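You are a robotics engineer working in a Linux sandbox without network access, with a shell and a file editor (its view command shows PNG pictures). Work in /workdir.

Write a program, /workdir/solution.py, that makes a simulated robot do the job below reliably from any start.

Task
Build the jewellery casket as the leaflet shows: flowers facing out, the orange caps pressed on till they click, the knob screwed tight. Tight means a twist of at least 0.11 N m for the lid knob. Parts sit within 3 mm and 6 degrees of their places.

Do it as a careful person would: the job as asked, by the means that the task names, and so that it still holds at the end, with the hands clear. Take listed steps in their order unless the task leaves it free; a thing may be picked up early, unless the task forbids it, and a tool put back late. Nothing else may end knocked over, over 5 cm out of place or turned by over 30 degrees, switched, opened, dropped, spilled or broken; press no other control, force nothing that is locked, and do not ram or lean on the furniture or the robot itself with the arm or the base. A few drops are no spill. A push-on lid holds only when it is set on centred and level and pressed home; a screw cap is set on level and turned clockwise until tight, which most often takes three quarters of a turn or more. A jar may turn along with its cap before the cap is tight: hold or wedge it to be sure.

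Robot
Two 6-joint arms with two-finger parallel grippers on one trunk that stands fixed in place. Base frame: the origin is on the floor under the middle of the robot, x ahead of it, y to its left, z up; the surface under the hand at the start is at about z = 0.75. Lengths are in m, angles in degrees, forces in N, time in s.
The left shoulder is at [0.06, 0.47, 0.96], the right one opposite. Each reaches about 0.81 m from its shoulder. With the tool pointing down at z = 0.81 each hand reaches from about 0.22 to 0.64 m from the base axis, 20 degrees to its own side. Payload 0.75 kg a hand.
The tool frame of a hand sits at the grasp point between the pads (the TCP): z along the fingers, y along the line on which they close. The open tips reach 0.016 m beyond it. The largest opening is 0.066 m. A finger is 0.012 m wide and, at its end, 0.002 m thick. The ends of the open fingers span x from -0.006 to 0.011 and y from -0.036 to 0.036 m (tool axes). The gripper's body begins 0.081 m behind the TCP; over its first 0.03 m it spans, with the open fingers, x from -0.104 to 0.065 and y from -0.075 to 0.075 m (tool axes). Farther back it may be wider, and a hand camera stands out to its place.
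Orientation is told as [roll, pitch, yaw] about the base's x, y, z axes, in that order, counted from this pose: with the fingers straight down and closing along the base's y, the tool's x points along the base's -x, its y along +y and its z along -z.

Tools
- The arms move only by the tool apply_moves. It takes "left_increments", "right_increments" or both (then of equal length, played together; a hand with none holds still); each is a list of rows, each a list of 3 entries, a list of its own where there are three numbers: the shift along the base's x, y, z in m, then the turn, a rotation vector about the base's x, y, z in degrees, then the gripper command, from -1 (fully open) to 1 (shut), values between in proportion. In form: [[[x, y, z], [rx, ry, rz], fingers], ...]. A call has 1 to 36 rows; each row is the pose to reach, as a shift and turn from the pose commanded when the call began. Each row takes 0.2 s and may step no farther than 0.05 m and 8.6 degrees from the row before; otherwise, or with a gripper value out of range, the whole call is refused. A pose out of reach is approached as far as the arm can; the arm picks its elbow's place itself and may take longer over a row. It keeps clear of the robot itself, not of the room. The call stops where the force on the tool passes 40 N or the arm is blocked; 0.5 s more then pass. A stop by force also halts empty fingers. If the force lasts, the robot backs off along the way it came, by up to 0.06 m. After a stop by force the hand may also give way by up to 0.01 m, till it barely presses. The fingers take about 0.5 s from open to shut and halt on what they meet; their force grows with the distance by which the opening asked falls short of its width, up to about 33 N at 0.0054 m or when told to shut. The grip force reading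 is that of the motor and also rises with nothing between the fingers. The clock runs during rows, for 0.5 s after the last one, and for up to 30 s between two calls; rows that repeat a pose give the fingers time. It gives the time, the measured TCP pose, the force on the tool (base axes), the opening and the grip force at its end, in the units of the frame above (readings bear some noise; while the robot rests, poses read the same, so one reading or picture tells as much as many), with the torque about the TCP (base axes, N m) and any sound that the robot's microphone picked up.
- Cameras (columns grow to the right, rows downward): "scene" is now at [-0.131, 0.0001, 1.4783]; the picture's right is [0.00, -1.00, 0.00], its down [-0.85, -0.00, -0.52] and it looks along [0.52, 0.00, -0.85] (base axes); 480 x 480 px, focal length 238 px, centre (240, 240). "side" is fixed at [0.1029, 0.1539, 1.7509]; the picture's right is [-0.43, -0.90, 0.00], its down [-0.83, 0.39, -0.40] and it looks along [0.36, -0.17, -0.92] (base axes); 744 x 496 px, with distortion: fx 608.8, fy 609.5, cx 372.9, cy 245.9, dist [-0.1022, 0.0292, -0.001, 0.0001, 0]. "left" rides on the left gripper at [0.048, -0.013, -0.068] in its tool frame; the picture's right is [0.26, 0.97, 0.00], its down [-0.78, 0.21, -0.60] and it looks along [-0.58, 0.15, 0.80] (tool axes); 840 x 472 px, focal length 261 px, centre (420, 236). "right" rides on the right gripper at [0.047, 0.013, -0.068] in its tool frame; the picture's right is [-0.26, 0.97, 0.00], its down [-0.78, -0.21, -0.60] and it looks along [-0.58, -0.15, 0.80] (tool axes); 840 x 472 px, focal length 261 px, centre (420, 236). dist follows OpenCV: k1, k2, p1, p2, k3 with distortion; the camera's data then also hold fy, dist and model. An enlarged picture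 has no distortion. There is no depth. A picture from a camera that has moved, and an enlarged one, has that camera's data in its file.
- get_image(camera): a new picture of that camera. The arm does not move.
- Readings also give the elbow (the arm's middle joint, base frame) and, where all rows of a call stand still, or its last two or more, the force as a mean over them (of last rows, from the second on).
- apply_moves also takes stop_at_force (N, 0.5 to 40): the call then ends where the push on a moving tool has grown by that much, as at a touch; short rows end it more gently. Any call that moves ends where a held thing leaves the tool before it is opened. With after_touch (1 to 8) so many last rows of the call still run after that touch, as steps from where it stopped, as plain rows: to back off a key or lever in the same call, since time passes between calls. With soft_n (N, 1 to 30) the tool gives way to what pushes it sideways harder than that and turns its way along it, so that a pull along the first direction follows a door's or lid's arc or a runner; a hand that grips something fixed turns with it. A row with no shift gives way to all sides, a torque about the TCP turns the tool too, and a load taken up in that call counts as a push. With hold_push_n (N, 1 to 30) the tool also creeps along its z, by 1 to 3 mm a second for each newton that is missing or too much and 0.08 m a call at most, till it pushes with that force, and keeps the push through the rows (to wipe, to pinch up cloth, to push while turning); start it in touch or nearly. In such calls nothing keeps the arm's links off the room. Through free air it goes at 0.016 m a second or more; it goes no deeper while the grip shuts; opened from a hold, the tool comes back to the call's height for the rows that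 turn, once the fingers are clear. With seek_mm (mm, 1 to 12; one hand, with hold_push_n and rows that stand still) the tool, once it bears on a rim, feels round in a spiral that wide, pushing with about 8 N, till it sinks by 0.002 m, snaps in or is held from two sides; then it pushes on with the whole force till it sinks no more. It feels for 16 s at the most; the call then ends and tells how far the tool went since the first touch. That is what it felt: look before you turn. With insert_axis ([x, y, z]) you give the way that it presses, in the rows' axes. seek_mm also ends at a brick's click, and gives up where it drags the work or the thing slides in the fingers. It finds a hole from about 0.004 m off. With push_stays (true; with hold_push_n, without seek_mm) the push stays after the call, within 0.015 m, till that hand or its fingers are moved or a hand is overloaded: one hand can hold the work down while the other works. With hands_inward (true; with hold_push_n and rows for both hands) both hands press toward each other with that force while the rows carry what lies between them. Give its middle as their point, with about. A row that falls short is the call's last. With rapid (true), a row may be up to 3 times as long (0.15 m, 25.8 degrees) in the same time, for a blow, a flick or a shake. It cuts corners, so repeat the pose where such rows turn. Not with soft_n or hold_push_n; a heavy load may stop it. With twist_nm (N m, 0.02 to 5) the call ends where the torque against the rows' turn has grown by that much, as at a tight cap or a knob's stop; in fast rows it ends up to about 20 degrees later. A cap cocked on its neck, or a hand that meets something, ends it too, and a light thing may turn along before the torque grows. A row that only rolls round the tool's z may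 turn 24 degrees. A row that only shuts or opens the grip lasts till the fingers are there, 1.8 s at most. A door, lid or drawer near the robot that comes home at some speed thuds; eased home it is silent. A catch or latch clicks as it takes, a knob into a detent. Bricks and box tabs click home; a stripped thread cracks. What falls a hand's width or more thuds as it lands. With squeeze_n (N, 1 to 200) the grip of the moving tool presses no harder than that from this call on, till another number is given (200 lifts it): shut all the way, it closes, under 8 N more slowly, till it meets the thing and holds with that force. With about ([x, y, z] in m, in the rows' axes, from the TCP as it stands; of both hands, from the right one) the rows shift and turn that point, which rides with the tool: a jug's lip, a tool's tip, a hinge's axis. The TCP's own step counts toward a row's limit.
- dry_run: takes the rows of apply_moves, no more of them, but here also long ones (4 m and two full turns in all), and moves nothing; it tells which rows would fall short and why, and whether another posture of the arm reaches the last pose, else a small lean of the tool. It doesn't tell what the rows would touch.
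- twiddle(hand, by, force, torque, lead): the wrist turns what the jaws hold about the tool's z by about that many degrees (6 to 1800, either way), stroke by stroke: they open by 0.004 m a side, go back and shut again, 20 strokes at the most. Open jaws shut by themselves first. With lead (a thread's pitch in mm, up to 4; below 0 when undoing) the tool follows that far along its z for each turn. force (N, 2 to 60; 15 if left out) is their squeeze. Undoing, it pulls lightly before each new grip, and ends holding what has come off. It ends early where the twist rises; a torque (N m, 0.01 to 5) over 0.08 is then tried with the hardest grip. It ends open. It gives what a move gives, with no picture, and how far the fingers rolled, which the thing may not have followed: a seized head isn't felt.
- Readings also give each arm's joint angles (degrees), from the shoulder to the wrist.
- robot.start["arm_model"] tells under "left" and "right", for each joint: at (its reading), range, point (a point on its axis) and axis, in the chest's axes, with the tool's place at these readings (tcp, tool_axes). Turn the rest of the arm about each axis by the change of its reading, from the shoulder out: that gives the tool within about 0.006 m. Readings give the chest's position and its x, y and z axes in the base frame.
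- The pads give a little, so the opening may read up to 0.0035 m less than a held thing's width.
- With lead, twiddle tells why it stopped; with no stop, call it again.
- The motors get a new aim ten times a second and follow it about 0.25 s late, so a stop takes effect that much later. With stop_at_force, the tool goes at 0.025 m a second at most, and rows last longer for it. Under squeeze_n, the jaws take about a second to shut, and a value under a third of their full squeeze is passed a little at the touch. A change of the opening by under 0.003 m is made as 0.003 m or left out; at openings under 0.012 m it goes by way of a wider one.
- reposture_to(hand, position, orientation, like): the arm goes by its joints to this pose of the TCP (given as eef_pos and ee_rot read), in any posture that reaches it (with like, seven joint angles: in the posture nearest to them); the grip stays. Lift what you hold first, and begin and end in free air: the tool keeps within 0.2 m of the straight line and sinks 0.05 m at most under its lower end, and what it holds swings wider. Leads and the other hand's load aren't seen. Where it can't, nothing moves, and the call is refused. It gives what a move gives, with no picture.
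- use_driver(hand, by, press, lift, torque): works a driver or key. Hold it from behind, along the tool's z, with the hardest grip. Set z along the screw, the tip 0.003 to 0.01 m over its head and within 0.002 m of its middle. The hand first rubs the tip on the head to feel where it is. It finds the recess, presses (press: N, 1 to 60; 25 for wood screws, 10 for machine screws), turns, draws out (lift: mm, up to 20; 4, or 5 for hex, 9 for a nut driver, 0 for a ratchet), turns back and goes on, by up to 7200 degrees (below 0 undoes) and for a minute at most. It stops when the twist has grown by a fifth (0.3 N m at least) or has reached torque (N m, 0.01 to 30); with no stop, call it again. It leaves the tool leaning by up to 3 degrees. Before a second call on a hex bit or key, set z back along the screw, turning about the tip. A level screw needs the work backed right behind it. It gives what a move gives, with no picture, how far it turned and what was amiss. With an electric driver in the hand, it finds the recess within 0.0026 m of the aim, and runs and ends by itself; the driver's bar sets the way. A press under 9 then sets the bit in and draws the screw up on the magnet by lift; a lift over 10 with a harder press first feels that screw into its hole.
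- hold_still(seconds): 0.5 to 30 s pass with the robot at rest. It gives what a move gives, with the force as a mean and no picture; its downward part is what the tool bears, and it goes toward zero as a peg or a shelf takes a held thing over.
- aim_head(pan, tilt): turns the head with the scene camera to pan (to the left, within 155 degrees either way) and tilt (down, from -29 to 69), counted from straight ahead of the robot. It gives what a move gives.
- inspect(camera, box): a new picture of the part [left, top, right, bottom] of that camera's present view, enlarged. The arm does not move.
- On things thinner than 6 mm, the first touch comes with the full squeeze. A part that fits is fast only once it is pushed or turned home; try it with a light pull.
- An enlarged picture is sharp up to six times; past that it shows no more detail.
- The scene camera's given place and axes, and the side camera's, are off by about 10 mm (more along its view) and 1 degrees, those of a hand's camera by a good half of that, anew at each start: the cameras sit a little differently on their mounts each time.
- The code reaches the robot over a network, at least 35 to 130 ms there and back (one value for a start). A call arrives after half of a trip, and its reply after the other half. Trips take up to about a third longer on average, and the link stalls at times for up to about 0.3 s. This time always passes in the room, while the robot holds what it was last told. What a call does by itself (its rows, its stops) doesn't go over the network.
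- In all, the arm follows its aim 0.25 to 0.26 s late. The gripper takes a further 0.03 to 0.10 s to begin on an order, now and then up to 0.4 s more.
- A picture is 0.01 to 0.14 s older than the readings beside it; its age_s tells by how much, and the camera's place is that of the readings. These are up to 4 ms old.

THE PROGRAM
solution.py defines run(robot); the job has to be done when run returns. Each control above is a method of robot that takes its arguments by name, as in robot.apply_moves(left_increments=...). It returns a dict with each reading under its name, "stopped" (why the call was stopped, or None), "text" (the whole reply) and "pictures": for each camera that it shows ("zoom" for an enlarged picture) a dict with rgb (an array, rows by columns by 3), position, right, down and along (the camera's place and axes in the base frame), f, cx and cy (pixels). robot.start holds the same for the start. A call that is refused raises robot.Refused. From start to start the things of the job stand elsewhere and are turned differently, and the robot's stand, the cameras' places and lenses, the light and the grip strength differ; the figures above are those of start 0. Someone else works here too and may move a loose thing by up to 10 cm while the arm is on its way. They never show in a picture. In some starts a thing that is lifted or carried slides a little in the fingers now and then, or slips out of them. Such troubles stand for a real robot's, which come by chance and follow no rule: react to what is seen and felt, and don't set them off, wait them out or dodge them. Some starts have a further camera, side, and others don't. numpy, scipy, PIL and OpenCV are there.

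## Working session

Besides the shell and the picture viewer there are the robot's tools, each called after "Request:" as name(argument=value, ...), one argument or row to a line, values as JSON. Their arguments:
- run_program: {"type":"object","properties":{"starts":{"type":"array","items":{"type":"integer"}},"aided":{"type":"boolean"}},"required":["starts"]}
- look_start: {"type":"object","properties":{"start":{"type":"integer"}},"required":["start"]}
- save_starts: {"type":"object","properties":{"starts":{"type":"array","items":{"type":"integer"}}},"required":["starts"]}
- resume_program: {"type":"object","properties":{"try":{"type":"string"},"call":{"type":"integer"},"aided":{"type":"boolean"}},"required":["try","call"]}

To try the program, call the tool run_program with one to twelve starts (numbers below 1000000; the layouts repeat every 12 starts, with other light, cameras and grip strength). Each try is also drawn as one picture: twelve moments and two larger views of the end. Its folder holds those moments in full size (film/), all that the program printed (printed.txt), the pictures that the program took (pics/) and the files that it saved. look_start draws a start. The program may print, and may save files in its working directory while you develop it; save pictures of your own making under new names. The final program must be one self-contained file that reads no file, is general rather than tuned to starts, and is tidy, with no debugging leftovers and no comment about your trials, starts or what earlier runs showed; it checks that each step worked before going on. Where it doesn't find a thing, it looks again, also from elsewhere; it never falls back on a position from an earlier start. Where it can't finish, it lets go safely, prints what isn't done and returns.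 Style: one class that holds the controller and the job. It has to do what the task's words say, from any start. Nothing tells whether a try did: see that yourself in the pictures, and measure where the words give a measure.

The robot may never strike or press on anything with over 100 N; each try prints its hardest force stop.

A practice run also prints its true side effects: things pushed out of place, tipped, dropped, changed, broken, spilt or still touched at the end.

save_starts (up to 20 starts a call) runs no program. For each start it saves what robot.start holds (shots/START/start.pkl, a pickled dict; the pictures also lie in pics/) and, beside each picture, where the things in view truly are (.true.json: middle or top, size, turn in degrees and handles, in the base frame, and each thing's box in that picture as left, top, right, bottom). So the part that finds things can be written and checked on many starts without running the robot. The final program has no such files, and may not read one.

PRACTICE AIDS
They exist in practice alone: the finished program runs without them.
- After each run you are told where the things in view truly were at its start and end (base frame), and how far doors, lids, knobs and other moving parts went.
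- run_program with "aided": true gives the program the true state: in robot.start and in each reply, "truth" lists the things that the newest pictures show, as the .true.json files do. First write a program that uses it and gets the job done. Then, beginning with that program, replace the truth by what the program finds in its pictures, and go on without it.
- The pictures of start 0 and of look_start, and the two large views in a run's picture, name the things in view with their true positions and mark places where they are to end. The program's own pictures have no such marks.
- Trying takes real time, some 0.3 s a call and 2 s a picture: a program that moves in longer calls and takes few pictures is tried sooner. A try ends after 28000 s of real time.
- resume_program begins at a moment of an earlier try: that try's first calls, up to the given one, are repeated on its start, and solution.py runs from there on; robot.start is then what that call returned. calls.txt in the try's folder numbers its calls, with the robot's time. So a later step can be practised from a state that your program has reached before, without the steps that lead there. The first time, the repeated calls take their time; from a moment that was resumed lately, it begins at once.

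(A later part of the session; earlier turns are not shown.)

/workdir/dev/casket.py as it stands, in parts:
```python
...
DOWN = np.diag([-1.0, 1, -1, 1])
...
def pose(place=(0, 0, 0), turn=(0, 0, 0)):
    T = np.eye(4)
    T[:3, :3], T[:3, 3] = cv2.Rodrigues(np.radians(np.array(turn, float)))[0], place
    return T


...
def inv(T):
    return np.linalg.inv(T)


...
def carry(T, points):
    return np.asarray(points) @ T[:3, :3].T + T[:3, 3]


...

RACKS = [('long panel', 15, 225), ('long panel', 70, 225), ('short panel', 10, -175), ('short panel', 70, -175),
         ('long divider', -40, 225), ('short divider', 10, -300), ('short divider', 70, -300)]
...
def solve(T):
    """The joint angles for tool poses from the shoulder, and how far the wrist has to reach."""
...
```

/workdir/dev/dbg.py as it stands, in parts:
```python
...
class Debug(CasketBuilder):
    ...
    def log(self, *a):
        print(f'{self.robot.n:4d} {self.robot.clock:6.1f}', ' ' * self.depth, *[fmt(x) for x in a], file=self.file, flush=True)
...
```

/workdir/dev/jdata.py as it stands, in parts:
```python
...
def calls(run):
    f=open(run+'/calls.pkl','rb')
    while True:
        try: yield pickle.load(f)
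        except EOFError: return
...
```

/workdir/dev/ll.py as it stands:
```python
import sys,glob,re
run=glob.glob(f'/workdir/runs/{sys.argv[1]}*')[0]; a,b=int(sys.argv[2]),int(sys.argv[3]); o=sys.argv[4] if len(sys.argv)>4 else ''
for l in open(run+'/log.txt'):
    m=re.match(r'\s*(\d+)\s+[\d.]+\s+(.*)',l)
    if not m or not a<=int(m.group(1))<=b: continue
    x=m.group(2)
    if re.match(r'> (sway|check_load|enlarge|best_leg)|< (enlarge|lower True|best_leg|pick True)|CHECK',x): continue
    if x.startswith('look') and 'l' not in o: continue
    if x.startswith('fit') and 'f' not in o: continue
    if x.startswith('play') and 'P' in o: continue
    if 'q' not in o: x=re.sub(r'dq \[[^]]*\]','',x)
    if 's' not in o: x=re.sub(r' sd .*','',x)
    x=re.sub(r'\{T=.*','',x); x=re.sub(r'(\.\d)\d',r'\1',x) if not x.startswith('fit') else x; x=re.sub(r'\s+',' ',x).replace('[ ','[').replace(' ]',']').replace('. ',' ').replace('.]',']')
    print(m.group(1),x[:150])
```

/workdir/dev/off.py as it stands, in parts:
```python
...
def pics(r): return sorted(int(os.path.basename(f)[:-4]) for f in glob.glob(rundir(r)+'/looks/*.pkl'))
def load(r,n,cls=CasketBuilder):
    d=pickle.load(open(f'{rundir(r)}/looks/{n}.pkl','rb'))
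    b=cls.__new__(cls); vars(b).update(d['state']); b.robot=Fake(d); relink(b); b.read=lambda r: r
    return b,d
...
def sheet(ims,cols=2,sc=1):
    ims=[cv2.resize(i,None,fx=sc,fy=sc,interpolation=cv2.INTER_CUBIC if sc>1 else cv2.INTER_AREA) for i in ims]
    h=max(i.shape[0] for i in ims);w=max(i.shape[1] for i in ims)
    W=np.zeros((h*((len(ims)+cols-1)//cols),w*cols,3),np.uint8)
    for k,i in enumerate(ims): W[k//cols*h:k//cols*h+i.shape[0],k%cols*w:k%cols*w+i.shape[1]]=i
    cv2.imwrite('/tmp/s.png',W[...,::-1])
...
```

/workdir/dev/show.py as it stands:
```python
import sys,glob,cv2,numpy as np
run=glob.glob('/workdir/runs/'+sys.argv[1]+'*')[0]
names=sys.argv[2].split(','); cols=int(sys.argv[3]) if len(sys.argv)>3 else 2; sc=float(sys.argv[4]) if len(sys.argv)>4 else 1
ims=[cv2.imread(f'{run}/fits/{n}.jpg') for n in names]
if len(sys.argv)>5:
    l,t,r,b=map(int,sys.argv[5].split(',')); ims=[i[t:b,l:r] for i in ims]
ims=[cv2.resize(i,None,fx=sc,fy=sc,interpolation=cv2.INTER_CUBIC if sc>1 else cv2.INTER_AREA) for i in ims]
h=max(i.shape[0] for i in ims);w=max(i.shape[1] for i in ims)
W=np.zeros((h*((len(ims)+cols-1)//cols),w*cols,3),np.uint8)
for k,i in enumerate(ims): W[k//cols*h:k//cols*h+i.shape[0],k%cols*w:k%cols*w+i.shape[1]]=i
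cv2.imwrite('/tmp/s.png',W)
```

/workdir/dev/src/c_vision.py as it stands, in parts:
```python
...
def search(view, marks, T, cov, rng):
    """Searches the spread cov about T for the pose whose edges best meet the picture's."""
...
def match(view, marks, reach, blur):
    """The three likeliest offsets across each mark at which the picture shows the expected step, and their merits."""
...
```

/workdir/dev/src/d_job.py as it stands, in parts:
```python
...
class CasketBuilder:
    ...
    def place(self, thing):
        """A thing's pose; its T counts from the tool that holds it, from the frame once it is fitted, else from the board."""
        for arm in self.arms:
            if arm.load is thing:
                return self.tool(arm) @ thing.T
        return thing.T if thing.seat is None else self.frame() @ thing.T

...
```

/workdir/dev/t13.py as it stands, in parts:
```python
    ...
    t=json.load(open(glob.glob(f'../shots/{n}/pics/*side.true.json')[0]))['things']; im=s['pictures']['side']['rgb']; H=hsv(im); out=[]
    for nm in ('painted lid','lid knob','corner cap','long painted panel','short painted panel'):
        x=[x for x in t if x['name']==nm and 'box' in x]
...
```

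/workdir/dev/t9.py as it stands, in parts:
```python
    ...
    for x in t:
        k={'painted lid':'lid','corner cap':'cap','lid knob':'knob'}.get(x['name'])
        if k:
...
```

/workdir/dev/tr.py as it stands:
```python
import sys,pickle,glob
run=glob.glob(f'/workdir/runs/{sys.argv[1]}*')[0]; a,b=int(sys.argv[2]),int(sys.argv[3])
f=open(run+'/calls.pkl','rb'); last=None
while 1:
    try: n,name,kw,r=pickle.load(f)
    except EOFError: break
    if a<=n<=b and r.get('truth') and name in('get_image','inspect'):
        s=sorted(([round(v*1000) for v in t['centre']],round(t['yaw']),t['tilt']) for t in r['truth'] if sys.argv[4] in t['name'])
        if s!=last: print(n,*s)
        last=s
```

```bash
cd /workdir/dev; cat jq.py; python3 jq.py 021_start35 32 50; grep -E "^ +(33|39|40|41|42|43|44|48) .*play" ../runs/021_start35/log.txt | sed 's/.*dq/dq/'; grep -E "^ +38 .*look" ../runs/021_start35/log.txt
```

```text
import sys,pickle,glob
from dbg import *
run=glob.glob(f'/workdir/runs/{sys.argv[1]}*')[0]; a,b=int(sys.argv[2]),int(sys.argv[3])
f=open(run+'/calls.pkl','rb'); aim={}; prev=None
sh={'left':pose((60,470,960)),'right':pose((60,-470,960))}
while 1:
    try: n,name,kw,r=pickle.load(f)
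    except EOFError: break
    if name=='reposture_to': aim[kw['hand']]=pose(np.array(kw['position'])*1000,Rotation.from_euler('xyz',kw['orientation'],degrees=True).as_rotvec(degrees=True))@DOWN
    if name=='apply_moves':
        h='left' if 'left_increments' in kw else 'right'; row=kw[h+'_increments'][-1]
        T=pose(turn=row[1])@aim[h]; T[:3,3]=aim[h][:3,3]+np.array(row[0])*1000; aim[h]=T
        c,reach=solve(inv(sh[h])@T)
        q=solve(inv(sh[h])@pose(np.array(r[h+'_eef_pos'])*1000,Rotation.from_euler('xyz',r[h+'_ee_rot'],degrees=True).as_rotvec(degrees=True))@DOWN)[0]
        if a<=n<=b: print(n,h[0],f'{reach:.0f}','dc',c-prev[0],'dq',q-prev[1],'c-q+sag',c-q+sag(q))
        prev=c,q
print(q)
32 l 606 dc [   3.09    9.39  -34.31  -44.88  -12.46 -176.25] dq [   3.07    6.07  -33.31  -44.46  -12.75 -175.19] c-q+sag [ 0.06  2.19 -1.47  0.01  0.74 -0.71]
33 l 606 dc [ 0.    4.05  0.   -0.    0.02 -0.  ] dq [-0.02  4.01  2.56 -0.01 -1.23  0.01] c-q+sag [ 0.07  2.25 -4.03  0.02  1.97 -0.72]
36 l 604 dc [-0.3  -5.37  8.66 -0.51 -5.54  2.32] dq [-0.05 -2.02  4.77 -0.31 -3.55  1.79] c-q+sag [-0.18 -1.1  -0.14 -0.18 -0.03 -0.19]
39 l 603 dc [ 0.14 -0.43  1.6  -0.06 -1.2   0.29] dq [-0.02  0.28  0.31  0.03 -0.48 -0.15] c-q+sag [-0.01 -1.82  1.15 -0.27 -0.74  0.25]
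40 l 603 dc [ 0.01 -0.11  0.32 -0.04 -0.27  0.1 ] dq [-0.01 -0.44  0.75 -0.05 -0.43  0.12] c-q+sag [ 0.01 -1.49  0.72 -0.26 -0.58  0.23]
41 l 603 dc [-0.01  1.49  0.05 -0.02 -0.07  0.02] dq [ 0.01  0.2   1.53 -0.12 -1.3   0.34] c-q+sag [-0.01 -0.2  -0.77 -0.15  0.65 -0.09]
42 l 603 dc [ 0.01 -1.5  -0.92  0.16  0.38 -0.39] dq [-0.   -0.93 -0.86  0.    0.48 -0.24] c-q+sag [ 0.   -0.77 -0.82  0.01  0.56 -0.25]
43 l 603 dc [-0.    2.94 -0.38  0.    0.32 -0.11] dq [-0.01  0.72 -0.81  0.06  0.54 -0.14] c-q+sag [ 0.01  1.45 -0.4  -0.05  0.33 -0.21]
44 l 603 dc [-0.01 -1.45  1.16  0.06 -0.58  0.44] dq [-0.02 -0.08  1.09  0.09 -0.5   0.08] c-q+sag [ 0.02  0.08 -0.33 -0.08  0.25  0.15]
45 l 602 dc [-0.02 -1.57  1.5  -0.34 -1.24  0.52] dq [ 0.01 -0.09  0.85 -0.25 -0.81  0.37] c-q+sag [-0.01 -1.4   0.32 -0.17 -0.17  0.31]
46 l 601 dc [ 0.01 -0.15  0.87 -0.79 -1.12  0.49] dq [-0.    0.31 -0.76 -0.58  0.06 -0.11] c-q+sag [ 0.   -1.86  1.96 -0.37 -1.35  0.91]
47 l 601 dc [-0.16  0.01 -0.2   0.01  0.14 -0.08] dq [-0.02 -1.12  2.3  -0.35 -1.47  0.72] c-q+sag [-0.14 -0.73 -0.54 -0.01  0.26  0.11]
48 l 602 dc [ 0.    2.81 -0.86  0.34  0.41  0.01] dq [ 0.27  1.45 -1.34  0.23  0.64  0.12] c-q+sag [-0.41  0.64 -0.06  0.1   0.03 -0.  ]
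[-45.09  38.39  78.72 -34.19  57.65 -89.29]
dq [ 0.07 -2.01  5.93 -0.21 -3.17  0.99] F [-1.  1. -0.] gap 3.8
dq [ 0.04  0.46 -0.82  0.14  0.69 -0.16] F [ 3. -2. -3.] gap 3.8
dq [ 0.03  0.06 -0.31  0.11  0.45 -0.11] F [ 6. -3. -2.] gap 3.8
dq [ 0.04  0.26  1.22 -0.01 -0.85  0.23] F [10. -8.  0.] gap 3.8
dq [ 0.03 -0.67  0.36 -0.01 -0.38 -0.01] F [11. -8. -1.] gap 3.8
dq [ 0.03 -0.   -0.12  0.02 -0.09 -0.04] F [-6.  5.  1.] gap 3.8
dq [ 0.01 -0.05  0.7   0.14 -0.38 -0.05] F [ 8. -6.  1.] gap 3.8
dq [ 0.26  0.81 -0.44  0.07  0.22  0.11] F [-1.  2.  1.] gap 3.8
  38   76.8         look left True site [488.27   3.15 757.41   0.41] frame [-0.    0.    0.02] off [ 0.01 -0.08  0.42  1.12 -0.02 -0.49]
```

```bash
cd /workdir/dev; cat > t34.py <<'E'
import sys,pickle,glob,re
from dbg import *
sh={'left':pose((60,470,960)),'right':pose((60,-470,960))}
rows=[]
for run in sorted(glob.glob('/workdir/runs/02[01]*')):
    f=open(run+'/calls.pkl','rb'); aim={}; R={}
    while 1:
        try: n,name,kw,r=pickle.load(f)
        except EOFError: break
        if name=='reposture_to': aim[kw['hand']]=pose(np.array(kw['position'])*1000,Rotation.from_euler('xyz',kw['orientation'],degrees=True).as_rotvec(degrees=True))@DOWN
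        if name=='apply_moves':
            h='left' if 'left_increments' in kw else 'right'; row=kw[h+'_increments'][-1]
            T=pose(turn=row[1])@aim[h]; T[:3,3]=aim[h][:3,3]+np.array(row[0])*1000; aim[h]=T
            c,reach=solve(inv(sh[h])@T); R[n]=(reach,c)
    ctx=[]; big=[]
    for l in open(run+'/log.txt'):
        m=re.match(r'\s*(\d+)\s+[\d.]+ (\s*)(.*)',l)
        if not m: continue
        n,dep,x=int(m.group(1)),len(m.group(2)),m.group(3)
        if x.startswith('>'): ctx=ctx[:dep-1]+[x.split()[1]]
        if x.startswith('play') and n in R:
            c=ctx[:dep-1]
            miss=np.array(re.search(r'miss \[([^]]*)\]',x).group(1).split(),float)
            if c and c[-1] in('line_up','settle','pick','enter','slide_in','set_down','set_on'): rows.append((R[n][0],*miss,c[-1]=='line_up'))
            if c and c[-1]=='line_up' and R[n][0]>590: big.append(f'{n}:{R[n][0]:.0f}')
    print(run[14:],' '.join(big))
rows=np.array(rows,float)
for a,b in zip((200,450,520,560,580,590,595,599,602),(450,520,560,580,590,595,599,602,610)):
    k=(rows[:,0]>=a)&(rows[:,0]<b); 
    if k.any(): print(a,b,k.sum(),'rms',np.sqrt((rows[k,1:4]**2).mean(0)),'max',np.abs(rows[k,1:4]).max(0),' line_up',(k&(rows[:,4]>0)).sum(),np.sqrt((rows[k&(rows[:,4]>0),1:4]**2).mean(0)))
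E
python3 t34.py 2>&1 | grep -v -i warn
```

```text
020_start12 61:595 62:593 63:593 64:593
020_start13 35:592 36:592 37:591 38:591 39:591
020_start14 
020_start21 
021_start24 59:600 60:600 61:600 62:600 74:606 75:606 76:606 77:606 78:606
021_start25 53:597 54:597 55:597 56:598
021_start26 
021_start27 
021_start28 
021_start32 
021_start33 281:593 282:593 283:593
021_start35 39:603 40:603 41:603 42:603 43:603
200 450 268 rms [0.91 0.8  0.92] max [2.65 2.62 4.03]  line_up 16 [0.67 0.67 0.97]
450 520 347 rms [0.81 0.82 1.42] max [ 3.93  3.4  11.44]  line_up 38 [0.66 0.69 0.89]
520 560 871 rms [0.95 0.9  1.64] max [ 4.29  5.48 13.36]  line_up 205 [0.87 0.77 1.35]
560 580 212 rms [1.12 0.96 1.85] max [4.47 3.96 6.43]  line_up 71 [0.76 0.89 1.87]
580 590 104 rms [1.08 0.94 2.23] max [4.   3.36 6.57]  line_up 44 [0.79 0.74 1.53]
590 595 43 rms [0.94 0.81 2.69] max [2.39 2.77 7.51]  line_up 12 [0.69 0.48 1.92]
595 599 29 rms [1.19 0.76 3.27] max [ 3.02  1.36 10.06]  line_up 4 [1.6  0.68 3.82]
599 602 8 rms [0.76 0.84 2.2 ] max [1.18 1.49 4.38]  line_up 4 [0.87 0.78 2.13]
602 610 14 rms [0.91 1.01 4.98] max [ 1.78  1.49 10.29]  line_up 10 [1.01 0.96 4.9 ]
```

```bash
cd /workdir/dev; python3 - <<'E'
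from off import *
for n in (35,38,50,65):
    b,d=load('021_start35',n)
    for t in d['truth']:
        if t['name'] in('casket frame',) or ('long painted' in t['name']): print(n,{k:v for k,v in t.items() if k not in('box','size')})
E
python3 show.py 021_start35 38_3,50_3,50_2,65_1 2 0.9
```

```text
35 {'name': 'long painted panel', 'centre': [0.556, 0.225, 0.783], 'yaw': -90.0, 'tilt': 0, 'foot_top_z': [0.758, 0.809]}
35 {'name': 'long painted panel', 'centre': [0.534, 0.003, 0.859], 'yaw': 90.0, 'tilt': 4, 'foot_top_z': [0.829, 0.89]}
35 {'name': 'casket frame', 'centre': [0.486, 0.0, 0.792], 'yaw': -90.0, 'tilt': 0, 'foot_top_z': [0.758, 0.827]}
38 {'name': 'long painted panel', 'centre': [0.556, 0.225, 0.783], 'yaw': -90.0, 'tilt': 0, 'foot_top_z': [0.758, 0.809]}
38 {'name': 'long painted panel', 'centre': [0.536, 0.0, 0.857], 'yaw': 90.0, 'tilt': 4, 'foot_top_z': [0.827, 0.887]}
38 {'name': 'casket frame', 'centre': [0.486, 0.0, 0.792], 'yaw': -90.0, 'tilt': 0, 'foot_top_z': [0.758, 0.827]}
50 {'name': 'long painted panel', 'centre': [0.556, 0.225, 0.783], 'yaw': -90.0, 'tilt': 0, 'foot_top_z': [0.758, 0.809]}
50 {'name': 'long painted panel', 'centre': [0.537, -0.002, 0.84], 'yaw': 90.0, 'tilt': 3, 'foot_top_z': [0.811, 0.87]}
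50 {'name': 'casket frame', 'centre': [0.487, -0.001, 0.792], 'yaw': -91.0, 'tilt': 0, 'foot_top_z': [0.758, 0.827]}
65 {'name': 'long painted panel', 'centre': [0.557, 0.223, 0.783], 'yaw': -90.0, 'tilt': 0, 'foot_top_z': [0.758, 0.809]}
65 {'name': 'long painted panel', 'centre': [0.353, 0.004, 0.829], 'yaw': 60.0, 'tilt': 13, 'foot_top_z': [0.788, 0.87]}
65 {'name': 'casket frame', 'centre': [0.31, 0.029, 0.792], 'yaw': -120.0, 'tilt': 0, 'foot_top_z': [0.758, 0.827]}
```

View /tmp/s.png

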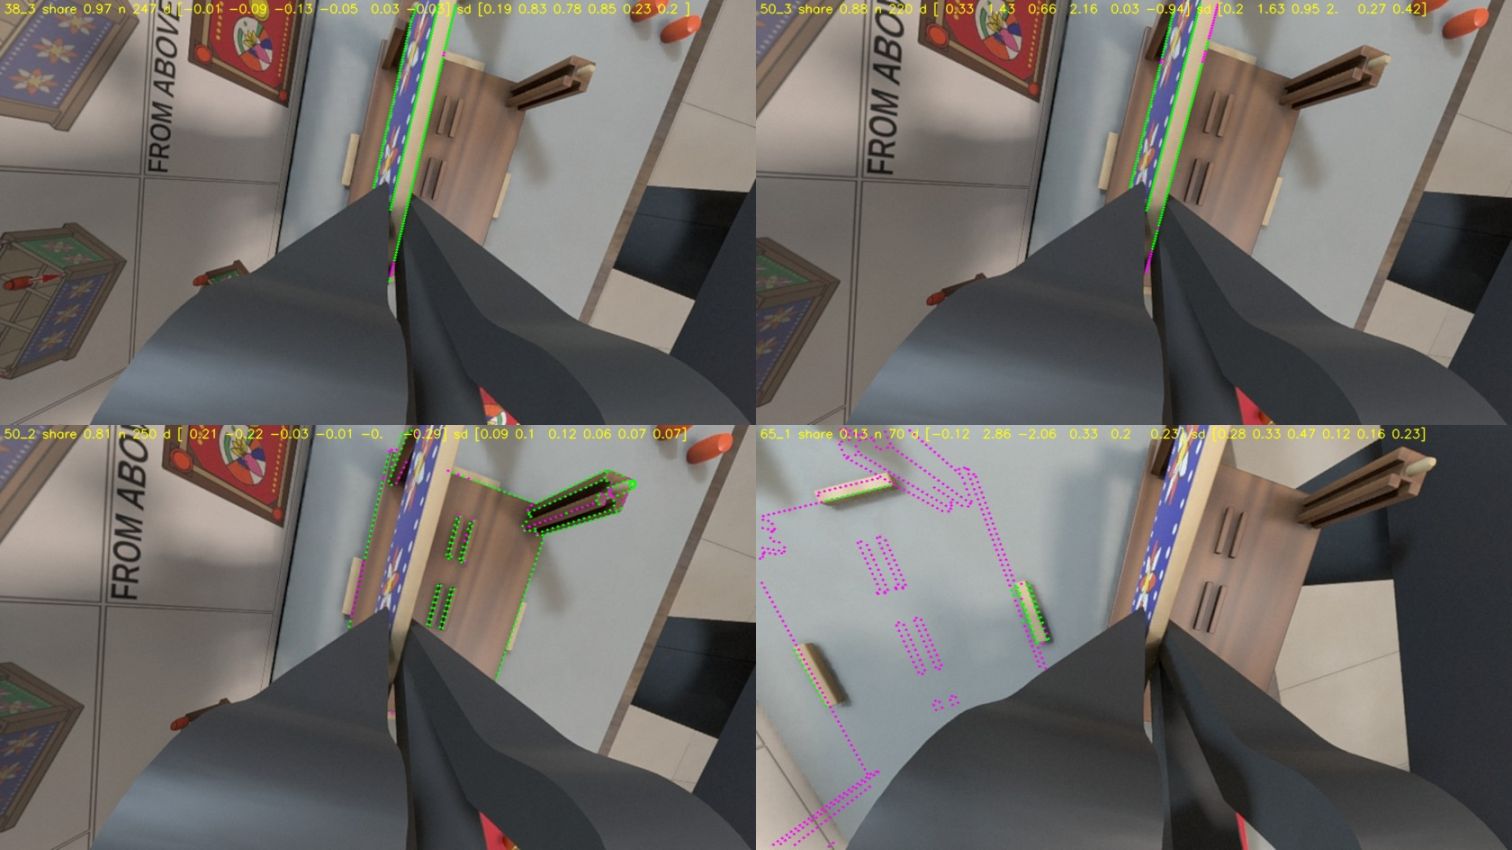

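```bash
cd /workdir/dev; python3 ll.py 021_start28 24 46 f | cut -c1-170 | head -32; python3 tr.py 021_start28 14 50 "long painted"; echo; python3 ll.py 021_start25 404 420 f | cut -c1-150; python3 tr.py 021_start25 324 425 "short div"; echo;  python3 ll.py 021_start33 409 414 f | cut -c1-150; python3 tr.py 021_start33 327 425 "short div"
```

```text
26 fit1 share 0.77 n 413 d [0.07 0.34 0.06 -0.04 -0.03 -0.06]
26 fit2 share 0.65 n 160 d [3.75 -0.03 -0.06 0 -4.24 -0.27]
26 > raise_load left
27 play 5 at [19.0 224.5 28.5] miss [0.2 -0.6 1.0] [-0.1 -0.1 -0.0] F [0 0 -4] gap 3.9
27 > slide_in left T[50 0 10 0 0 180]
29 play 43 at [54.4 -0.2 87.6] miss [4.4 -1.5 0.4] [-0.4 -0.2 0.6] F [-8 8 -0] gap 3.9
29 > see_load left True
31 fit1 share 0.79 n 253 d [-0.62 0.82 -0.21 0.24 0.04 -0.02]
31 fit2 share 0.77 n 176 d [-0.03 0.07 0.06 0.03 -0.04 0.06]
31 fit3 share 0.41 n 98 d [0.15 -0.4 -0.44 -0.69 -0.77 0.7]
31 fit4 share 0.54 n 134 d [-4.7 -13.49 -9.66 -18.29 5.61 -1.48]
31 fit5 share 0.52 n 129 d [-4.7 -13.93 -10.98 -19.16 5.73 -1.55]
31 < see_load True
31 SETBACK Setback the long panel has slid too far in the fingers
31 > withdraw left
31 > raise_load left
32 play 5 at [59.4 13.4 110.0] miss [-0.2 -0.0 3.4] [-0.2 -0.1 -0.0] F [-2 2 -4] gap 3.9
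32 > set_down left T[-105 115 0 0 0 -30]
34 play 55 at [-103.4 116.7 30.7] miss [1.5 1.7 0.7] [0.2 -0 -0.2] F [-0 1 2] gap 3.9
34 > see_load left
36 fit1 share 0.75 n 416 d [-0.37 1.45 -2.25 -0.03 0.54 0.03]
36 fit2 share 0.52 n 126 d [0.38 -0.54 -0.13 -0.64 -0.44 -0.08]
36 fit3 share 0.50 n 120 d [0.3 -6 -1.56 -6.86 -0.02 -1.08]
36 fit4 share 0.46 n 86 d [7.1 -47.97 16.83 -60.37 -11.1 -7.9]
36 < see_load True
37 play 5 at [-104.5 112.9 8.4] miss [0.4 -2.0 1.4] [-0.4 0.0 -0.2] F [-3 7 4] gap 3.9
38 play 4 at [-102.9 114.0 7.2] miss [2.0 -0.9 4.2] [-0.1 -0.3 -0.4] F [-0 2 8] gap 3.9
38 > lower left T[-105 115 -14 0 0 -30] 
39 play 5 at [-103.5 114.3 7.0] miss [1.4 -0.6 3.8] [-0.1 -0.3 -0.1] F [-3 8 6] gap 3.9
39 < lower False
40 play 2 at [-103.5 113.7 7.7] miss [-0.0 -0.5 0.6] [0 -0.0 0.0] F [-0 3 -0] gap 3.9
40 > release left
14 ([451, 225, 783], -90, 0) ([506, 225, 783], -90, 0)
31 ([493, -3, 867], 91, 7) ([506, 225, 783], -90, 0)
36 ([334, 120, 824], -117, 16) ([506, 225, 783], -90, 0)
45 ([335, 120, 783], -117, 0) ([506, 225, 783], -90, 0)

404 fit1 share 0.77 n 977 d [-0.23 0.57 -0.42 0.08 0.13 0.08]
404 fit2 share 0.50 n 158 d [0.15 -0.11 0.04 -0 0.01 0.02]
404 > misfit view short divider
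404 fit3 share 0.86 n 133 d [0.42 0.51 -2.22 0.35 -0.05 -0.14]
404 < misfit [0.4 0.5 0 0.3 0.0 0.1]
404 > fit_part short divider
404 > pick {thing=short divider arm=right grip=T[0 -19.0 41.1 -113.4 113.4 25.1] to=T[-165 -60 0 0 0 -0] drop=0 cost=5.4 girth=5 seat=None}
405 play 29 at [-304.5 451.2 280.7] miss [0.6 1.6 -0.1] [0.0 0.0 -0.2] F [4 0 3] gap 18.9
406 play 26 at [71.1 -318.8 85.8] miss [1.1 0.1 -0.2] [0.0 -0 -0.1] F [-10 -4 -0] gap 65.9
406 > locate right short divider
408 fit1 share 0.87 n 362 d [-1.06 0.19 -1.6 -0.14 0 0.12]
408 fit2 share 0.56 n 114 d [0.23 -0.02 -0.09 0.02 0.17 0.15]
408 > lose short divider
408 SETBACK Setback the short divider is not where it was
408 > withdraw left
408 > withdraw right
409 play 5 at [71.8 -319.0 131.8] miss [0.1 0.2 0.2] [-0.0 -0.1 0.3] F [0 -0 -4] gap 65.9
409 > survey
410 play 26 at [-291.1 -654.4 281.2] miss [1.6 -0.0 0.3] [0.0 -0.2 0.1] F [4 -1 2] gap 65.9
410 > overview
413 fit1 share 0.74 n 784 d [18.23 -15.86 7.58 -0.64 -0.65 0.38]
413 < overview view
413 fit2 share 0.66 n 81 d [-0.54 -3.32 1.37 3.88 4.02 0.28]
413 > sight_plate view short divider
414 fit1 share 0.71 n 89 d [3.51 -3.58 -4.84 7.22 0.33 6.34]
414 fit2 share 0.54 n 59 d [-6.96 5.8 6.79 10.23 3.81 8.64]
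415 fit1 share 0.96 n 79 d [-3.68 1.32 0.88 -1.24 -0.45 -1.43]
415 fit2 share 0.84 n 71 d [-4.51 -2.37 -1.14 -1.17 0.7 1.41]
416 fit1 share 0.69 n 87 d [-2.92 -0 -4.19 0 -0.15 -0]
416 fit2 share 0.64 n 63 d [5.17 -18.29 5.66 0.13 -4 -0.63]
417 fit1 share 0.37 n 44 d [-1.48 -7.68 -3.09 0.27 5.44 0.03]
417 fit2 share 0.36 n 43 d [2.62 7.79 3.38 0.42 -5.75 -0.07]
417 < sight_plate [T[70.3 -300.6 0.8 -1.2 -0.4 -1.4]]
417 > fit_part short divider
417 > pick {thing=short divider arm=right grip=T[0 -19.0 41.1 -113.4 113.4 25.1] to=T[-165 -60 -0 -0 -0 0] drop=0 cost=5.3 girth=5 seat=None}
418 play 26 at [69.6 -317.7 88.5] miss [0.0 1.0 1.1] [0.1 0.1 -0.0] F [-9 -3 -0] gap 65.9
418 > locate right short divider
420 fit1 share 0.85 n 367 d [0.09 -0.01 -0.2 -0.04 0.03 -0.02]
420 fit2 share 0.80 n 151 d [-0.04 1.39 -3.12 0.93 0.93 1.76]
324 ([546, -200, 779], -90, 0) ([606, -200, 779], -90, 0)
340 ([371, -30, 808], -90, 0) ([606, -200, 779], -90, 0)
350 ([373, -29, 779], -90, 0) ([606, -200, 779], -90, 0)
359 ([373, -30, 780], -90, 0) ([606, -200, 779], -90, 0)
363 ([537, 74, 867], 1, 2) ([606, -200, 779], -90, 0)
366 ([536, 73, 852], 0, 5) ([606, -200, 779], -90, 0)
377 ([535, 74, 835], 0, 1) ([606, -200, 779], -90, 0)
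387 ([538, 73, 818], 0, 0) ([606, -200, 779], -90, 0)
394 ([537, 74, 805], 0, 0) ([606, -200, 779], -90, 0)
404 ([538, 74, 789], 0, 0) ([606, -200, 779], -90, 0)

409 fit1 share 0.79 n 861 d [0.84 -0.28 -0.28 -0.04 -0.05 -0.23]
409 fit2 share 0.53 n 154 d [0.43 -0.02 -0.08 0 0.01 -0.28]
409 > misfit view short divider
409 fit3 share 0.93 n 112 d [-0.42 0.23 -1.27 0.4 -0.18 -0.26]
409 < misfit [0.4 0.2 0 0.4 0.1 0.2]
409 > fit_part short divider
409 > pick {thing=short divider arm=right grip=T[0 -20.4 46.6 -110.4 110.4 29.5] to=T[1.9 -25.3 10 0 -0 -90.3] drop=0 cost=4.0 girth=5 seat=T[0 -25 10
410 play 32 at [-298.7 555.8 281.4] miss [1.7 1.2 -0.5] [0.1 -0.1 -0.1] F [4 2 1] gap 18.9
411 play 25 at [70.5 -319.4 93.1] miss [0.5 1.0 1.4] [0.1 -0.1 0.0] F [-8 -1 2] gap 65.9
411 > locate right short divider
413 fit1 share 0.78 n 304 d [-0.43 1.15 -2.05 -0.05 0.33 -0.14]
413 fit2 share 0.48 n 96 d [0.37 0.34 -0.05 -0.01 -0.16 0.33]
413 > lose short divider
413 SETBACK Setback the short divider is not where it was
413 > withdraw left
413 > withdraw right
414 play 5 at [72.3 -320.6 141.6] miss [0.8 -0.2 1.3] [0.0 -0.3 -0.2] F [-2 -0 -4] gap 65.9
414 > survey
327 ([546, -300, 779], -90, 0) ([606, -300, 779], -90, 0)
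341 ([547, -300, 780], -90, 0) ([606, -300, 779], -90, 0)
345 ([400, -60, 808], -60, 0) ([606, -300, 779], -90, 0)
356 ([401, -61, 779], -60, 0) ([606, -300, 779], -90, 0)
364 ([402, -62, 779], -59, 1) ([606, -300, 779], -90, 0)
368 ([538, 25, 867], 0, 6) ([606, -300, 779], -90, 0)
371 ([536, 26, 849], -1, 5) ([606, -300, 779], -90, 0)
382 ([534, 25, 834], 0, 2) ([606, -300, 779], -90, 0)
391 ([537, 25, 819], 0, 1) ([606, -300, 779], -90, 0)
401 ([537, 25, 804], 0, 1) ([606, -300, 779], -90, 0)
409 ([538, 24, 789], -1, 0) ([606, -300, 779], -90, 0)
```

```bash
cd /workdir/dev; python3 - <<'E'
import cv2
L=[('021_start28','26_2'),('021_start28','31_4'),('021_start28','36_2'),('021_start28','23_2'),('021_start25','408_2'),('021_start33','413_2')]
import os
from off import sheet
ims=[cv2.imread(f'/workdir/runs/{r}/fits/{n}.jpg')[...,::-1] for r,n in L if os.path.exists(f'/workdir/runs/{r}/fits/{n}.jpg')]
sheet(ims,2,.85)
E
python3 ll.py 021_start28 14 26 f | cut -c1-150
```

```text
14 fit1 share 0.88 n 377 d [-10.61 -7.83 0.18 -0.11 -2.41 2.37]
14 > fit_part long panel
14 > pick {thing=long panel arm=left grip=T[0 -23.0 46.4 -110.4 -110.4 -29.5] to=T[50 0 10 -0 -0 -180] drop=0 cost=2.4 girth=5 seat=T[50 0 10 0 0 180]
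15 play 25 at [-194.1 -552.8 284.3] miss [0.5 0.8 0.9] [0.0 0.1 -0.2] F [5 -1 2] gap 65.9
16 play 25 at [15.0 202.9 90.6] miss [0.0 0.9 -0.8] [0.1 -0.0 0.1] F [-7 6 0] gap 65.9
16 > locate left long panel
18 fit1 share 0.88 n 516 d [-0.83 -0.35 0.15 -0.3 0.28 0.11]
18 fit2 share 0.84 n 237 d [0.05 0.18 -0.31 -0.01 0.14 -0.01]
19 play 3 at [15.4 202 70.1] miss [0.2 -0.1 -0.0] [0.2 -0.0 0.0] F [2 -2 2] gap 28.9
21 fit1 share 0.74 n 382 d [0.13 -0.05 0.15 -0.13 -0.01 0.04]
21 fit2 share 0.89 n 271 d [-0.04 0.03 -0.16 -0 -0.07 0.01]
22 play 3 at [15.2 202.0 54.7] miss [0.1 -0.1 0.7] [0.2 -0.0 0.2] F [2 -2 2] gap 19.1
22 > settle left T[15.0 202.1 46.0 -110.4 -110.3 -29.5] speed=4
23 play 4 at [15 201.9 46.0] miss [-0.0 -0.2 0.0] [0.1 0.0 0.2] F [1 -0 1] gap 19.1
26 fit1 share 0.77 n 413 d [0.07 0.34 0.06 -0.04 -0.03 -0.06]
26 fit2 share 0.65 n 160 d [3.75 -0.03 -0.06 0 -4.24 -0.27]
26 > raise_load left
```

View /tmp/s.png

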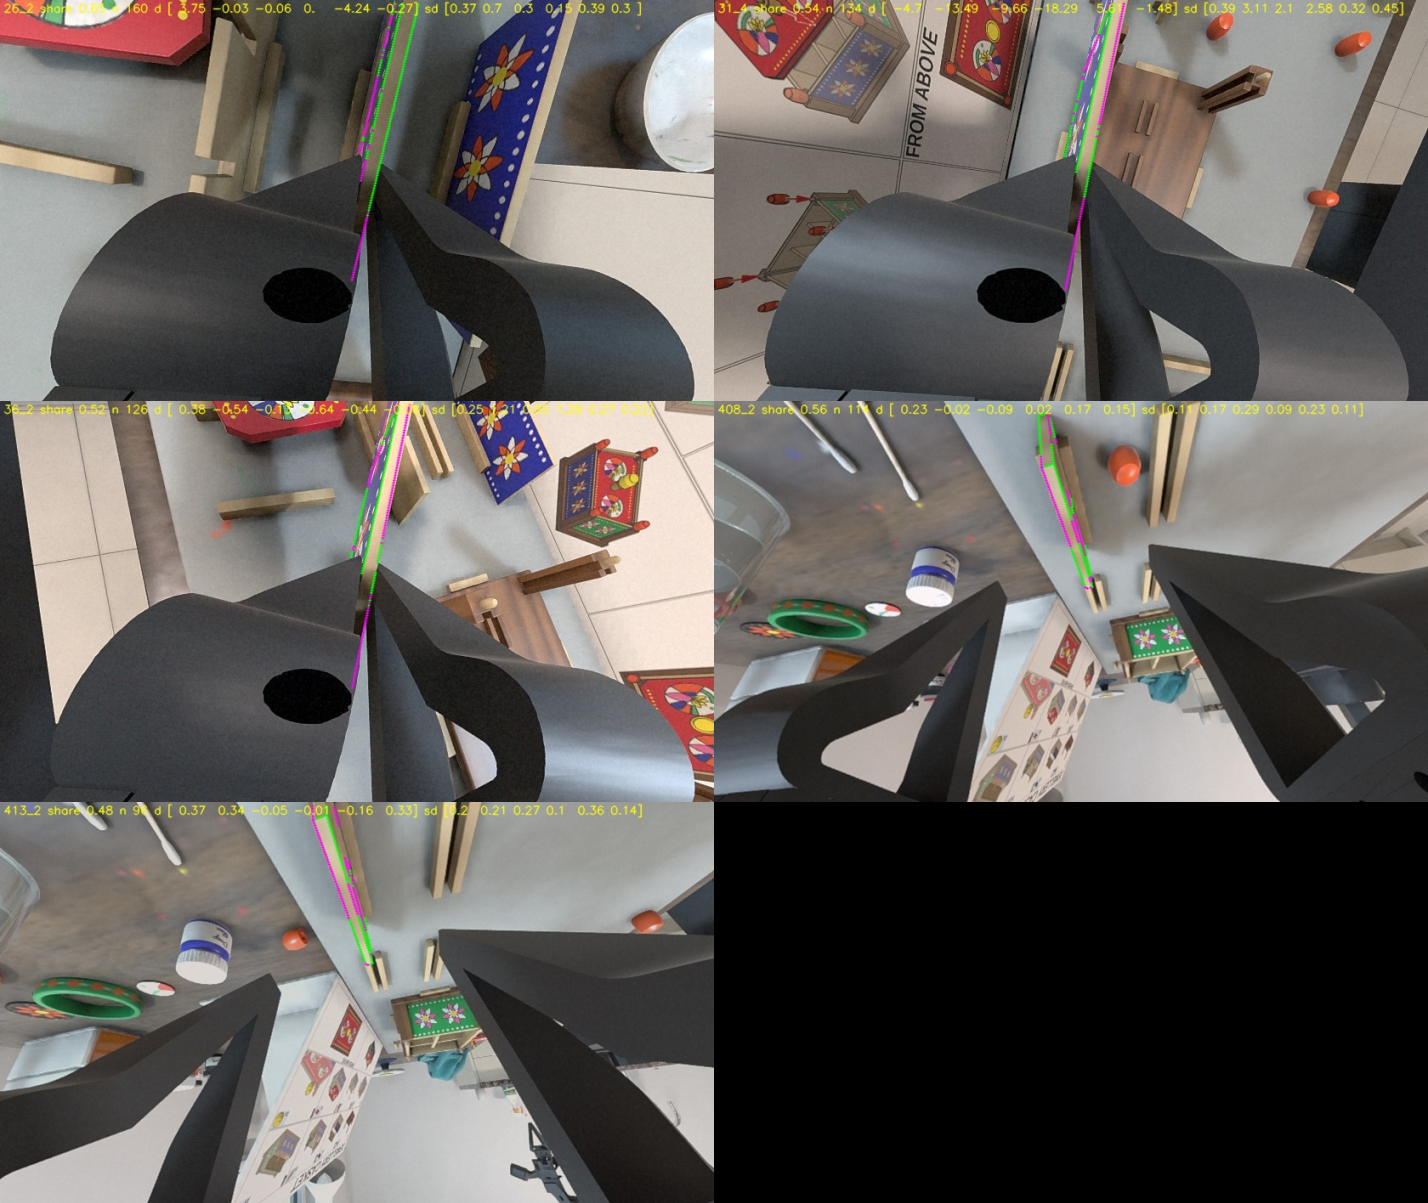

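```bash
cd /workdir/dev; cat > t35.py <<'E'
"""truth vs belief for held things (slides) and for resting loose things (moves)"""
from off import *
NAMES={'long panel':'long painted panel','short panel':'short painted panel','cap':'corner cap','knob':'lid knob','lid':'painted lid'}
for run in sorted(glob.glob(f'/workdir/runs/{sys.argv[1]}*')):
    r=run[14:]; out=[]; seen=set(); last=None
    for n in pics(r):
        b,d=load(r,n)
        if not d['truth'] or d['region'] is not None and d['camera']!='scene': continue
        fr=[t for t in d['truth'] if t['name']=='grey project board']
        site=inv(pose(b.belief[:3],b.belief[3]*Z))
        if n<14: off=np.zeros(3); continue
        F=[t for t in d['truth'] if t['name']=='casket frame']
        if F: off=carry(site,np.array(F[0]['centre'])*1e3)-[*b.belief[4:6],34.5]
        for th in b.things:
            name=NAMES.get(th.kind.name,th.kind.name); C=[t for t in d['truth'] if t['name']==name]
            if not C: continue
            h={'cap':18,'knob':22,'lid':24}.get(th.kind.name,th.kind.height); T=b.place(th); m=carry(T,Z*h/2)
            e=[carry(site,np.array(t['centre'])*1e3)-off-m for t in C]; k=np.argmin(np.linalg.norm(e,axis=1)); e=e[k]
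            held=any(a.load is th for a in b.arms)
            if held:
                tilt=np.degrees(np.arccos(min(T[2,2],1)))
                if np.linalg.norm(e)>4.5 or abs(tilt-C[k]['tilt'])>3.5: out.append(f"{n}:H {th.kind.name} {e.round()} tilt {tilt:.0f}/{C[k]['tilt']}")
            elif d['camera']=='scene' or len(C)>=sum(t.kind is th.kind for t in b.things):
                key=(th.kind.name,tuple((m/20).round()))
                if np.linalg.norm(e)>9 and key not in seen and d['camera']!='scene': seen.add(key); out.append(f"{n}:R {th.kind.name} {e.round()}")
    print(r,'; '.join(out).replace('. ',' ').replace('.]',']').replace('  ',' '))
E
python3 t35.py 021
```

```text
021_start24 69:H long panel [-1 0 3] tilt 1/5; 84:H long panel [-0 1 1] tilt 1/5; 538:R cap [167 52  1]; 607:H cap [2 2 4] tilt 0/1
021_start25 18:R cap [11 -5 1]; 48:H long panel [2 2 1] tilt 1/6; 363:H short divider [-1 0 0] tilt 6/2
021_start26 20:R cap [ 8 -4 1]; 20:R knob [8 5 0]; 658:H knob [1 2 0] tilt 90/86
021_start27 
021_start28 31:H long panel [ 3 -1 -3] tilt 3/7; 36:H long panel [ 0 2 11] tilt 0/16; 76:H long panel [ 1 -0 3] tilt 1/6; 636:H knob [1 1 1] tilt 0/4
021_start32 546:H cap [-4 3 1] tilt 0/0
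021_start33 35:H long panel [ 0  2 -10] tilt 0/7; 437:H short divider [-3 -1 -6] tilt 6/4; 662:R cap [10 27 63]
021_start35 65:H long panel [176 -33  5] tilt 1/13; 65:R long panel [178 -33  0]; 65:R short panel [175 -32  0]; 65:R short panel [115 -32  0]; 65:R long divider [178 -31  1]; 65:R short divider [174 -32  1]; 65:R short divider [114 -32  1]; 65:R lid [179 -30 -0]; 65:R cap [24 87 1]; 65:R cap [176 -30  1]; 65:R cap [141 -24  1]; 65:R knob [175 -31  0]; 69:H long panel [177 -32  1] tilt 1/13; 73:H long panel [176 -33  1] tilt 1/13
```

```bash
cd /workdir/dev; cat > t36.py <<'E'
from off import *
for run in sorted(glob.glob(f'/workdir/runs/{sys.argv[1]}*')):
    r=run[14:]; out={}
    for n in pics(r):
        b,d=load(r,n)
        for a in b.arms:
            if a.load is not None and a.load.kind.style=='plate' and a.leg is not None and hasattr(a.leg,'held') and d['camera']==a.name:
                T=a.load.T; nrm=T[:3,0]*np.sign(T[1,0]); off=(T[:3,3]-PADS[:3,3])@nrm
                key=(a.name[0],a.load.kind.name,tuple(a.leg.held[:3,3].round(2)))
                out.setdefault(key,[]).append((off,np.degrees(nrm[2]),np.degrees(nrm[0])))
    for arm in 'lr':
        v=[np.array(v) for k,v in out.items() if k[0]==arm]
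        if not v: continue
        first=np.array([x[0] for x in v]); al=np.vstack(v)
        print(r,arm,len(v),'first',first.mean(0),'+-',first.std(0),'all',al.mean(0),'+-',al.std(0),'range',al.min(0),al.max(0))
E
python3 t36.py 021
```

```text
021_start24 l 7 first [-0.12  0.03  0.09] +- [0.07 0.36 0.17] all [-0.12 -0.12  0.12] +- [0.06 0.38 0.22] range [-0.23 -1.11 -0.3 ] [-0.01  0.57  0.57]
021_start24 r 5 first [-0.05 -0.06 -0.01] +- [0.05 0.26 0.18] all [-0.03 -0.05  0.02] +- [0.06 0.22 0.16] range [-0.12 -0.44 -0.22] [0.04 0.27 0.33]
021_start25 l 7 first [ 0.09 -0.48  0.26] +- [0.33 1.23 0.68] all [ 0.05 -0.4   0.11] +- [0.3  1.01 0.59] range [-0.18 -3.48 -0.56] [0.96 0.32 1.9 ]
021_start25 r 4 first [-0.14 -0.14 -0.09] +- [0.27 0.19 0.31] all [-0.14 -0.14 -0.09] +- [0.27 0.19 0.31] range [-0.61 -0.4  -0.53] [0.05 0.14 0.23]
021_start26 l 7 first [ 0.07 -0.81  0.15] +- [0.28 1.25 0.05] all [-0.01 -0.32  0.13] +- [0.18 0.71 0.1 ] range [-0.3  -3.83 -0.19] [0.77 0.01 0.32]
021_start26 r 4 first [0.05 0.05 0.22] +- [0.14 0.26 0.35] all [0.05 0.05 0.22] +- [0.14 0.26 0.35] range [-0.1  -0.35 -0.13] [0.28 0.33 0.8 ]
021_start27 l 7 first [-0.02 -0.34  0.16] +- [0.09 0.47 0.14] all [-0.05 -0.19  0.08] +- [0.08 0.28 0.17] range [-0.22 -1.09 -0.33] [0.16 0.6  0.48]
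021_start27 r 2 first [ 0.12 -0.51  0.38] +- [0.17 0.05 0.14] all [ 0.12 -0.51  0.38] +- [0.17 0.05 0.14] range [-0.05 -0.56  0.24] [ 0.29 -0.47  0.52]
021_start28 l 5 first [ 0.38 -1.52  0.7 ] +- [0.48 1.87 0.89] all [ 0.3  -0.89  0.18] +- [0.44 1.74 1.16] range [-0.15 -4.67 -2.93] [1.14 0.5  2.15]
021_start28 r 4 first [ 0.06 -0.04 -0.31] +- [0.1  0.61 0.11] all [ 0.13 -0.14 -0.22] +- [0.1  0.38 0.3 ] range [-0.09 -0.69 -0.76] [0.31 0.94 0.51]
021_start32 l 6 first [ 0.01  0.05 -0.01] +- [0.07 0.18 0.15] all [ 0.04  0.18 -0.14] +- [0.11 0.16 0.13] range [-0.09 -0.17 -0.29] [0.27 0.46 0.17]
021_start32 r 5 first [ 0.18 -0.35  0.29] +- [0.06 0.28 0.33] all [ 0.18 -0.28  0.29] +- [0.05 0.26 0.28] range [ 0.12 -0.79 -0.1 ] [0.27 0.02 0.81]
021_start33 l 6 first [-0.02 -0.15  0.08] +- [0.07 0.29 0.31] all [-0.07 -0.27  0.13] +- [0.09 0.35 0.27] range [-0.23 -0.97 -0.21] [0.09 0.24 0.72]
021_start33 r 5 first [ 0.2  -0.47  0.35] +- [0.39 0.27 0.48] all [ 0.18 -0.26  0.29] +- [0.27 0.28 0.37] range [-0.11 -0.87 -0.22] [0.96 0.08 1.1 ]
021_start35 l 1 first [ 0.13  0.47 -0.18] +- [0. 0. 0.] all [ 0.18  0.19 -0.71] +- [0.05 0.23 0.45] range [ 0.12 -0.03 -1.16] [ 0.23  0.47 -0.18]
```

```bash
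cd /workdir/dev; python3 ll.py 021_start32 538 566 f | cut -c1-130 | grep -v "> see_load\|< see_load"; python3 tr.py 021_start32 531 570 "corner cap" | cut -c1-150; python3 show.py 021_start32 $(cd ../runs/021_start32/fits; ls | grep -E "^(54[0-9]|55[0-9])_" | sed 's/.jpg//' | sort -n | tail -12 | tr '\n' ',' | sed 's/,$//') 4 .45
```

```text
539 fit1 share 0.00 n 0 d [-0 0 0 -0 -0 -0]
539 fit2 share 0.00 n 0 d [-0 0 0 -0 -0 -0]
539 fit3 share 0.64 n 32 d [-0.16 -0.06 -0.05 -0.02 -0.04 -0]
540 play 3 at [-162.0 -282.3 25.2] miss [-1.1 -1.0 -1.1] [-0.3 0.4 0.0] F [-3 -3 2] gap 30.0
540 > settle right T[-160.8 -281.3 18.3 57.9 -140 15.5] speed=4
541 play 3 at [-162.1 -282.6 17.2] miss [-1.3 -1.3 -1.1] [-0.3 0.5 0.0] F [-4 -4 3] gap 30.0
542 play 2 at [-159.5 -280.7 18.9] miss [1.3 0.6 0.5] [0.2 -0.2 -0.0] F [5 5 -4] gap 30.0
543 play 2 at [-160.8 -281.1 19.6] miss [0.0 0.2 1.3] [0.0 0.0 -0.1] F [1 0 -0] gap 30.0
546 fit1 share 0.00 n 0 d [-0 0 -0 -0 0 0]
546 fit2 share 0.00 n 0 d [-0 0 -0 -0 0 0]
546 fit3 share 0.55 n 30 d [-0.61 1.02 -0.55 1.7 0.05 0]
546 > raise_load right
547 play 5 at [-167.3 -286.1 28.0] miss [0.9 1.1 0.7] [0.0 -0.0 -0.0] F [-1 -1 -5] gap 14.7
547 > press_on right T[50 -75 61 0 -0 165]
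547 > set_on right T[50 -75 61 0 -0 165]
548 play 35 at [51.8 -72.0 90.1] miss [1.0 2.2 3.1] [0.2 -0.3 0.0] F [-4 -4 2] gap 14.7
550 fit1 share 0.80 n 709 d [-1.84 0.01 -2.02 -0.28 0.13 0.09]
550 fit2 share 0.61 n 102 d [0 -0.03 -0.01 -0 0.01 0.01]
551 fit1 share 0.80 n 262 d [-0.01 -0.36 0.51 -1.34 0.04 0.3]
552 play 5 at [50.7 -74.0 75.5] miss [0.0 0.2 0.5] [0.1 -0.0 0.0] F [-5 -6 0] gap 14.7
554 fit1 share 0.82 n 825 d [0.08 -0.17 0.26 -0.04 0.02 0.01]
554 fit2 share 0.60 n 114 d [0.04 0 0.01 -0 0.02 0.04]
555 fit1 share 0.74 n 234 d [-0.02 -0.03 0.06 -0.18 0.06 0.04]
555 > line_up right T[50.8 -74.2 69 0 -0 165.8] [[0 0 0]] 1.5 0.7
556 play 4 at [50.8 -73.2 71.0] miss [-0.0 0.9 -0.1] [0.0 -0.1 -0.0] F [-8 -7 1] gap 14.7
557 play 4 at [50.7 -73.5 70.8] miss [-0.1 0.6 0.3] [0.0 -0.0 -0.0] F [4 4 1] gap 14.7
558 play 2 at [50.3 -73.7 69.3] miss [-0.5 0.5 0.8] [0.2 -0.0 0.0] F [-0 0 3] gap 14.7
559 play 3 at [51.1 -73.3 67.8] miss [0.2 0.9 1.3] [0.0 -0 0.1] F [-8 -8 1] gap 14.7
560 play 3 at [51.7 -73.2 67.3] miss [0.9 0.9 3.3] [0.3 -0.2 0.0] F [0 1 3] gap 14.7
561 play 11 at [51.4 -74.2 63.5] miss [0.5 -0.0 -0.9] [0.0 -0.0 -0.3] F [-2 -1 4] gap 14.7
561 > press right [-1.3 0.2 22.1] range(8, 35, 4)
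562 play 4 at [51.5 -74.3 63.4] miss [0.1 -0.0 -0.0] [0.0 -0.0 0] F [4 4 6] gap 14.7
563 play 4 at [51.2 -74.6 63.5] miss [-0.2 -0.3 0.0] [-0.0 0.0 -0] F [-2 -2 6] gap 14.7
564 SOUND snap
564 play 4 at [51.0 -74.6 62.5] miss [-0.4 -0.3 -0.9] [0.1 0.0 -0.2] F [-2 -2 9] gap 14.7
565 play 4 at [51.8 -73.8 63.4] miss [0.4 0.4 0.9] [-0.1 -0.1 0.2] F [-6 -6 -2] gap 14.7
565 > release right T[50 -75 61 0 -0 165]
531 ([318, -238, 767], 137, 0) ([377, -197, 767], -111, 0) ([434, 124, 829], 13, 0) ([534, 126, 829], 86, 0)
546 ([317, -237, 767], 137, 0) ([377, -197, 767], -111, 0) ([434, 124, 829], 13, 0) ([534, 126, 829], 86, 0)
550 ([377, -197, 767], -111, 0) ([434, 124, 829], 13, 0) ([534, 126, 829], 86, 0) ([539, -22, 859], -57, 2)
554 ([377, -197, 767], -111, 0) ([434, 124, 829], 13, 0) ([534, 126, 829], 86, 0) ([536, -23, 842], -57, 0)
569 ([377, -197, 767], -111, 0) ([435, 124, 829], 14, 0) ([535, 126, 829], 86, 0) ([538, -24, 829], -57, 0)
```

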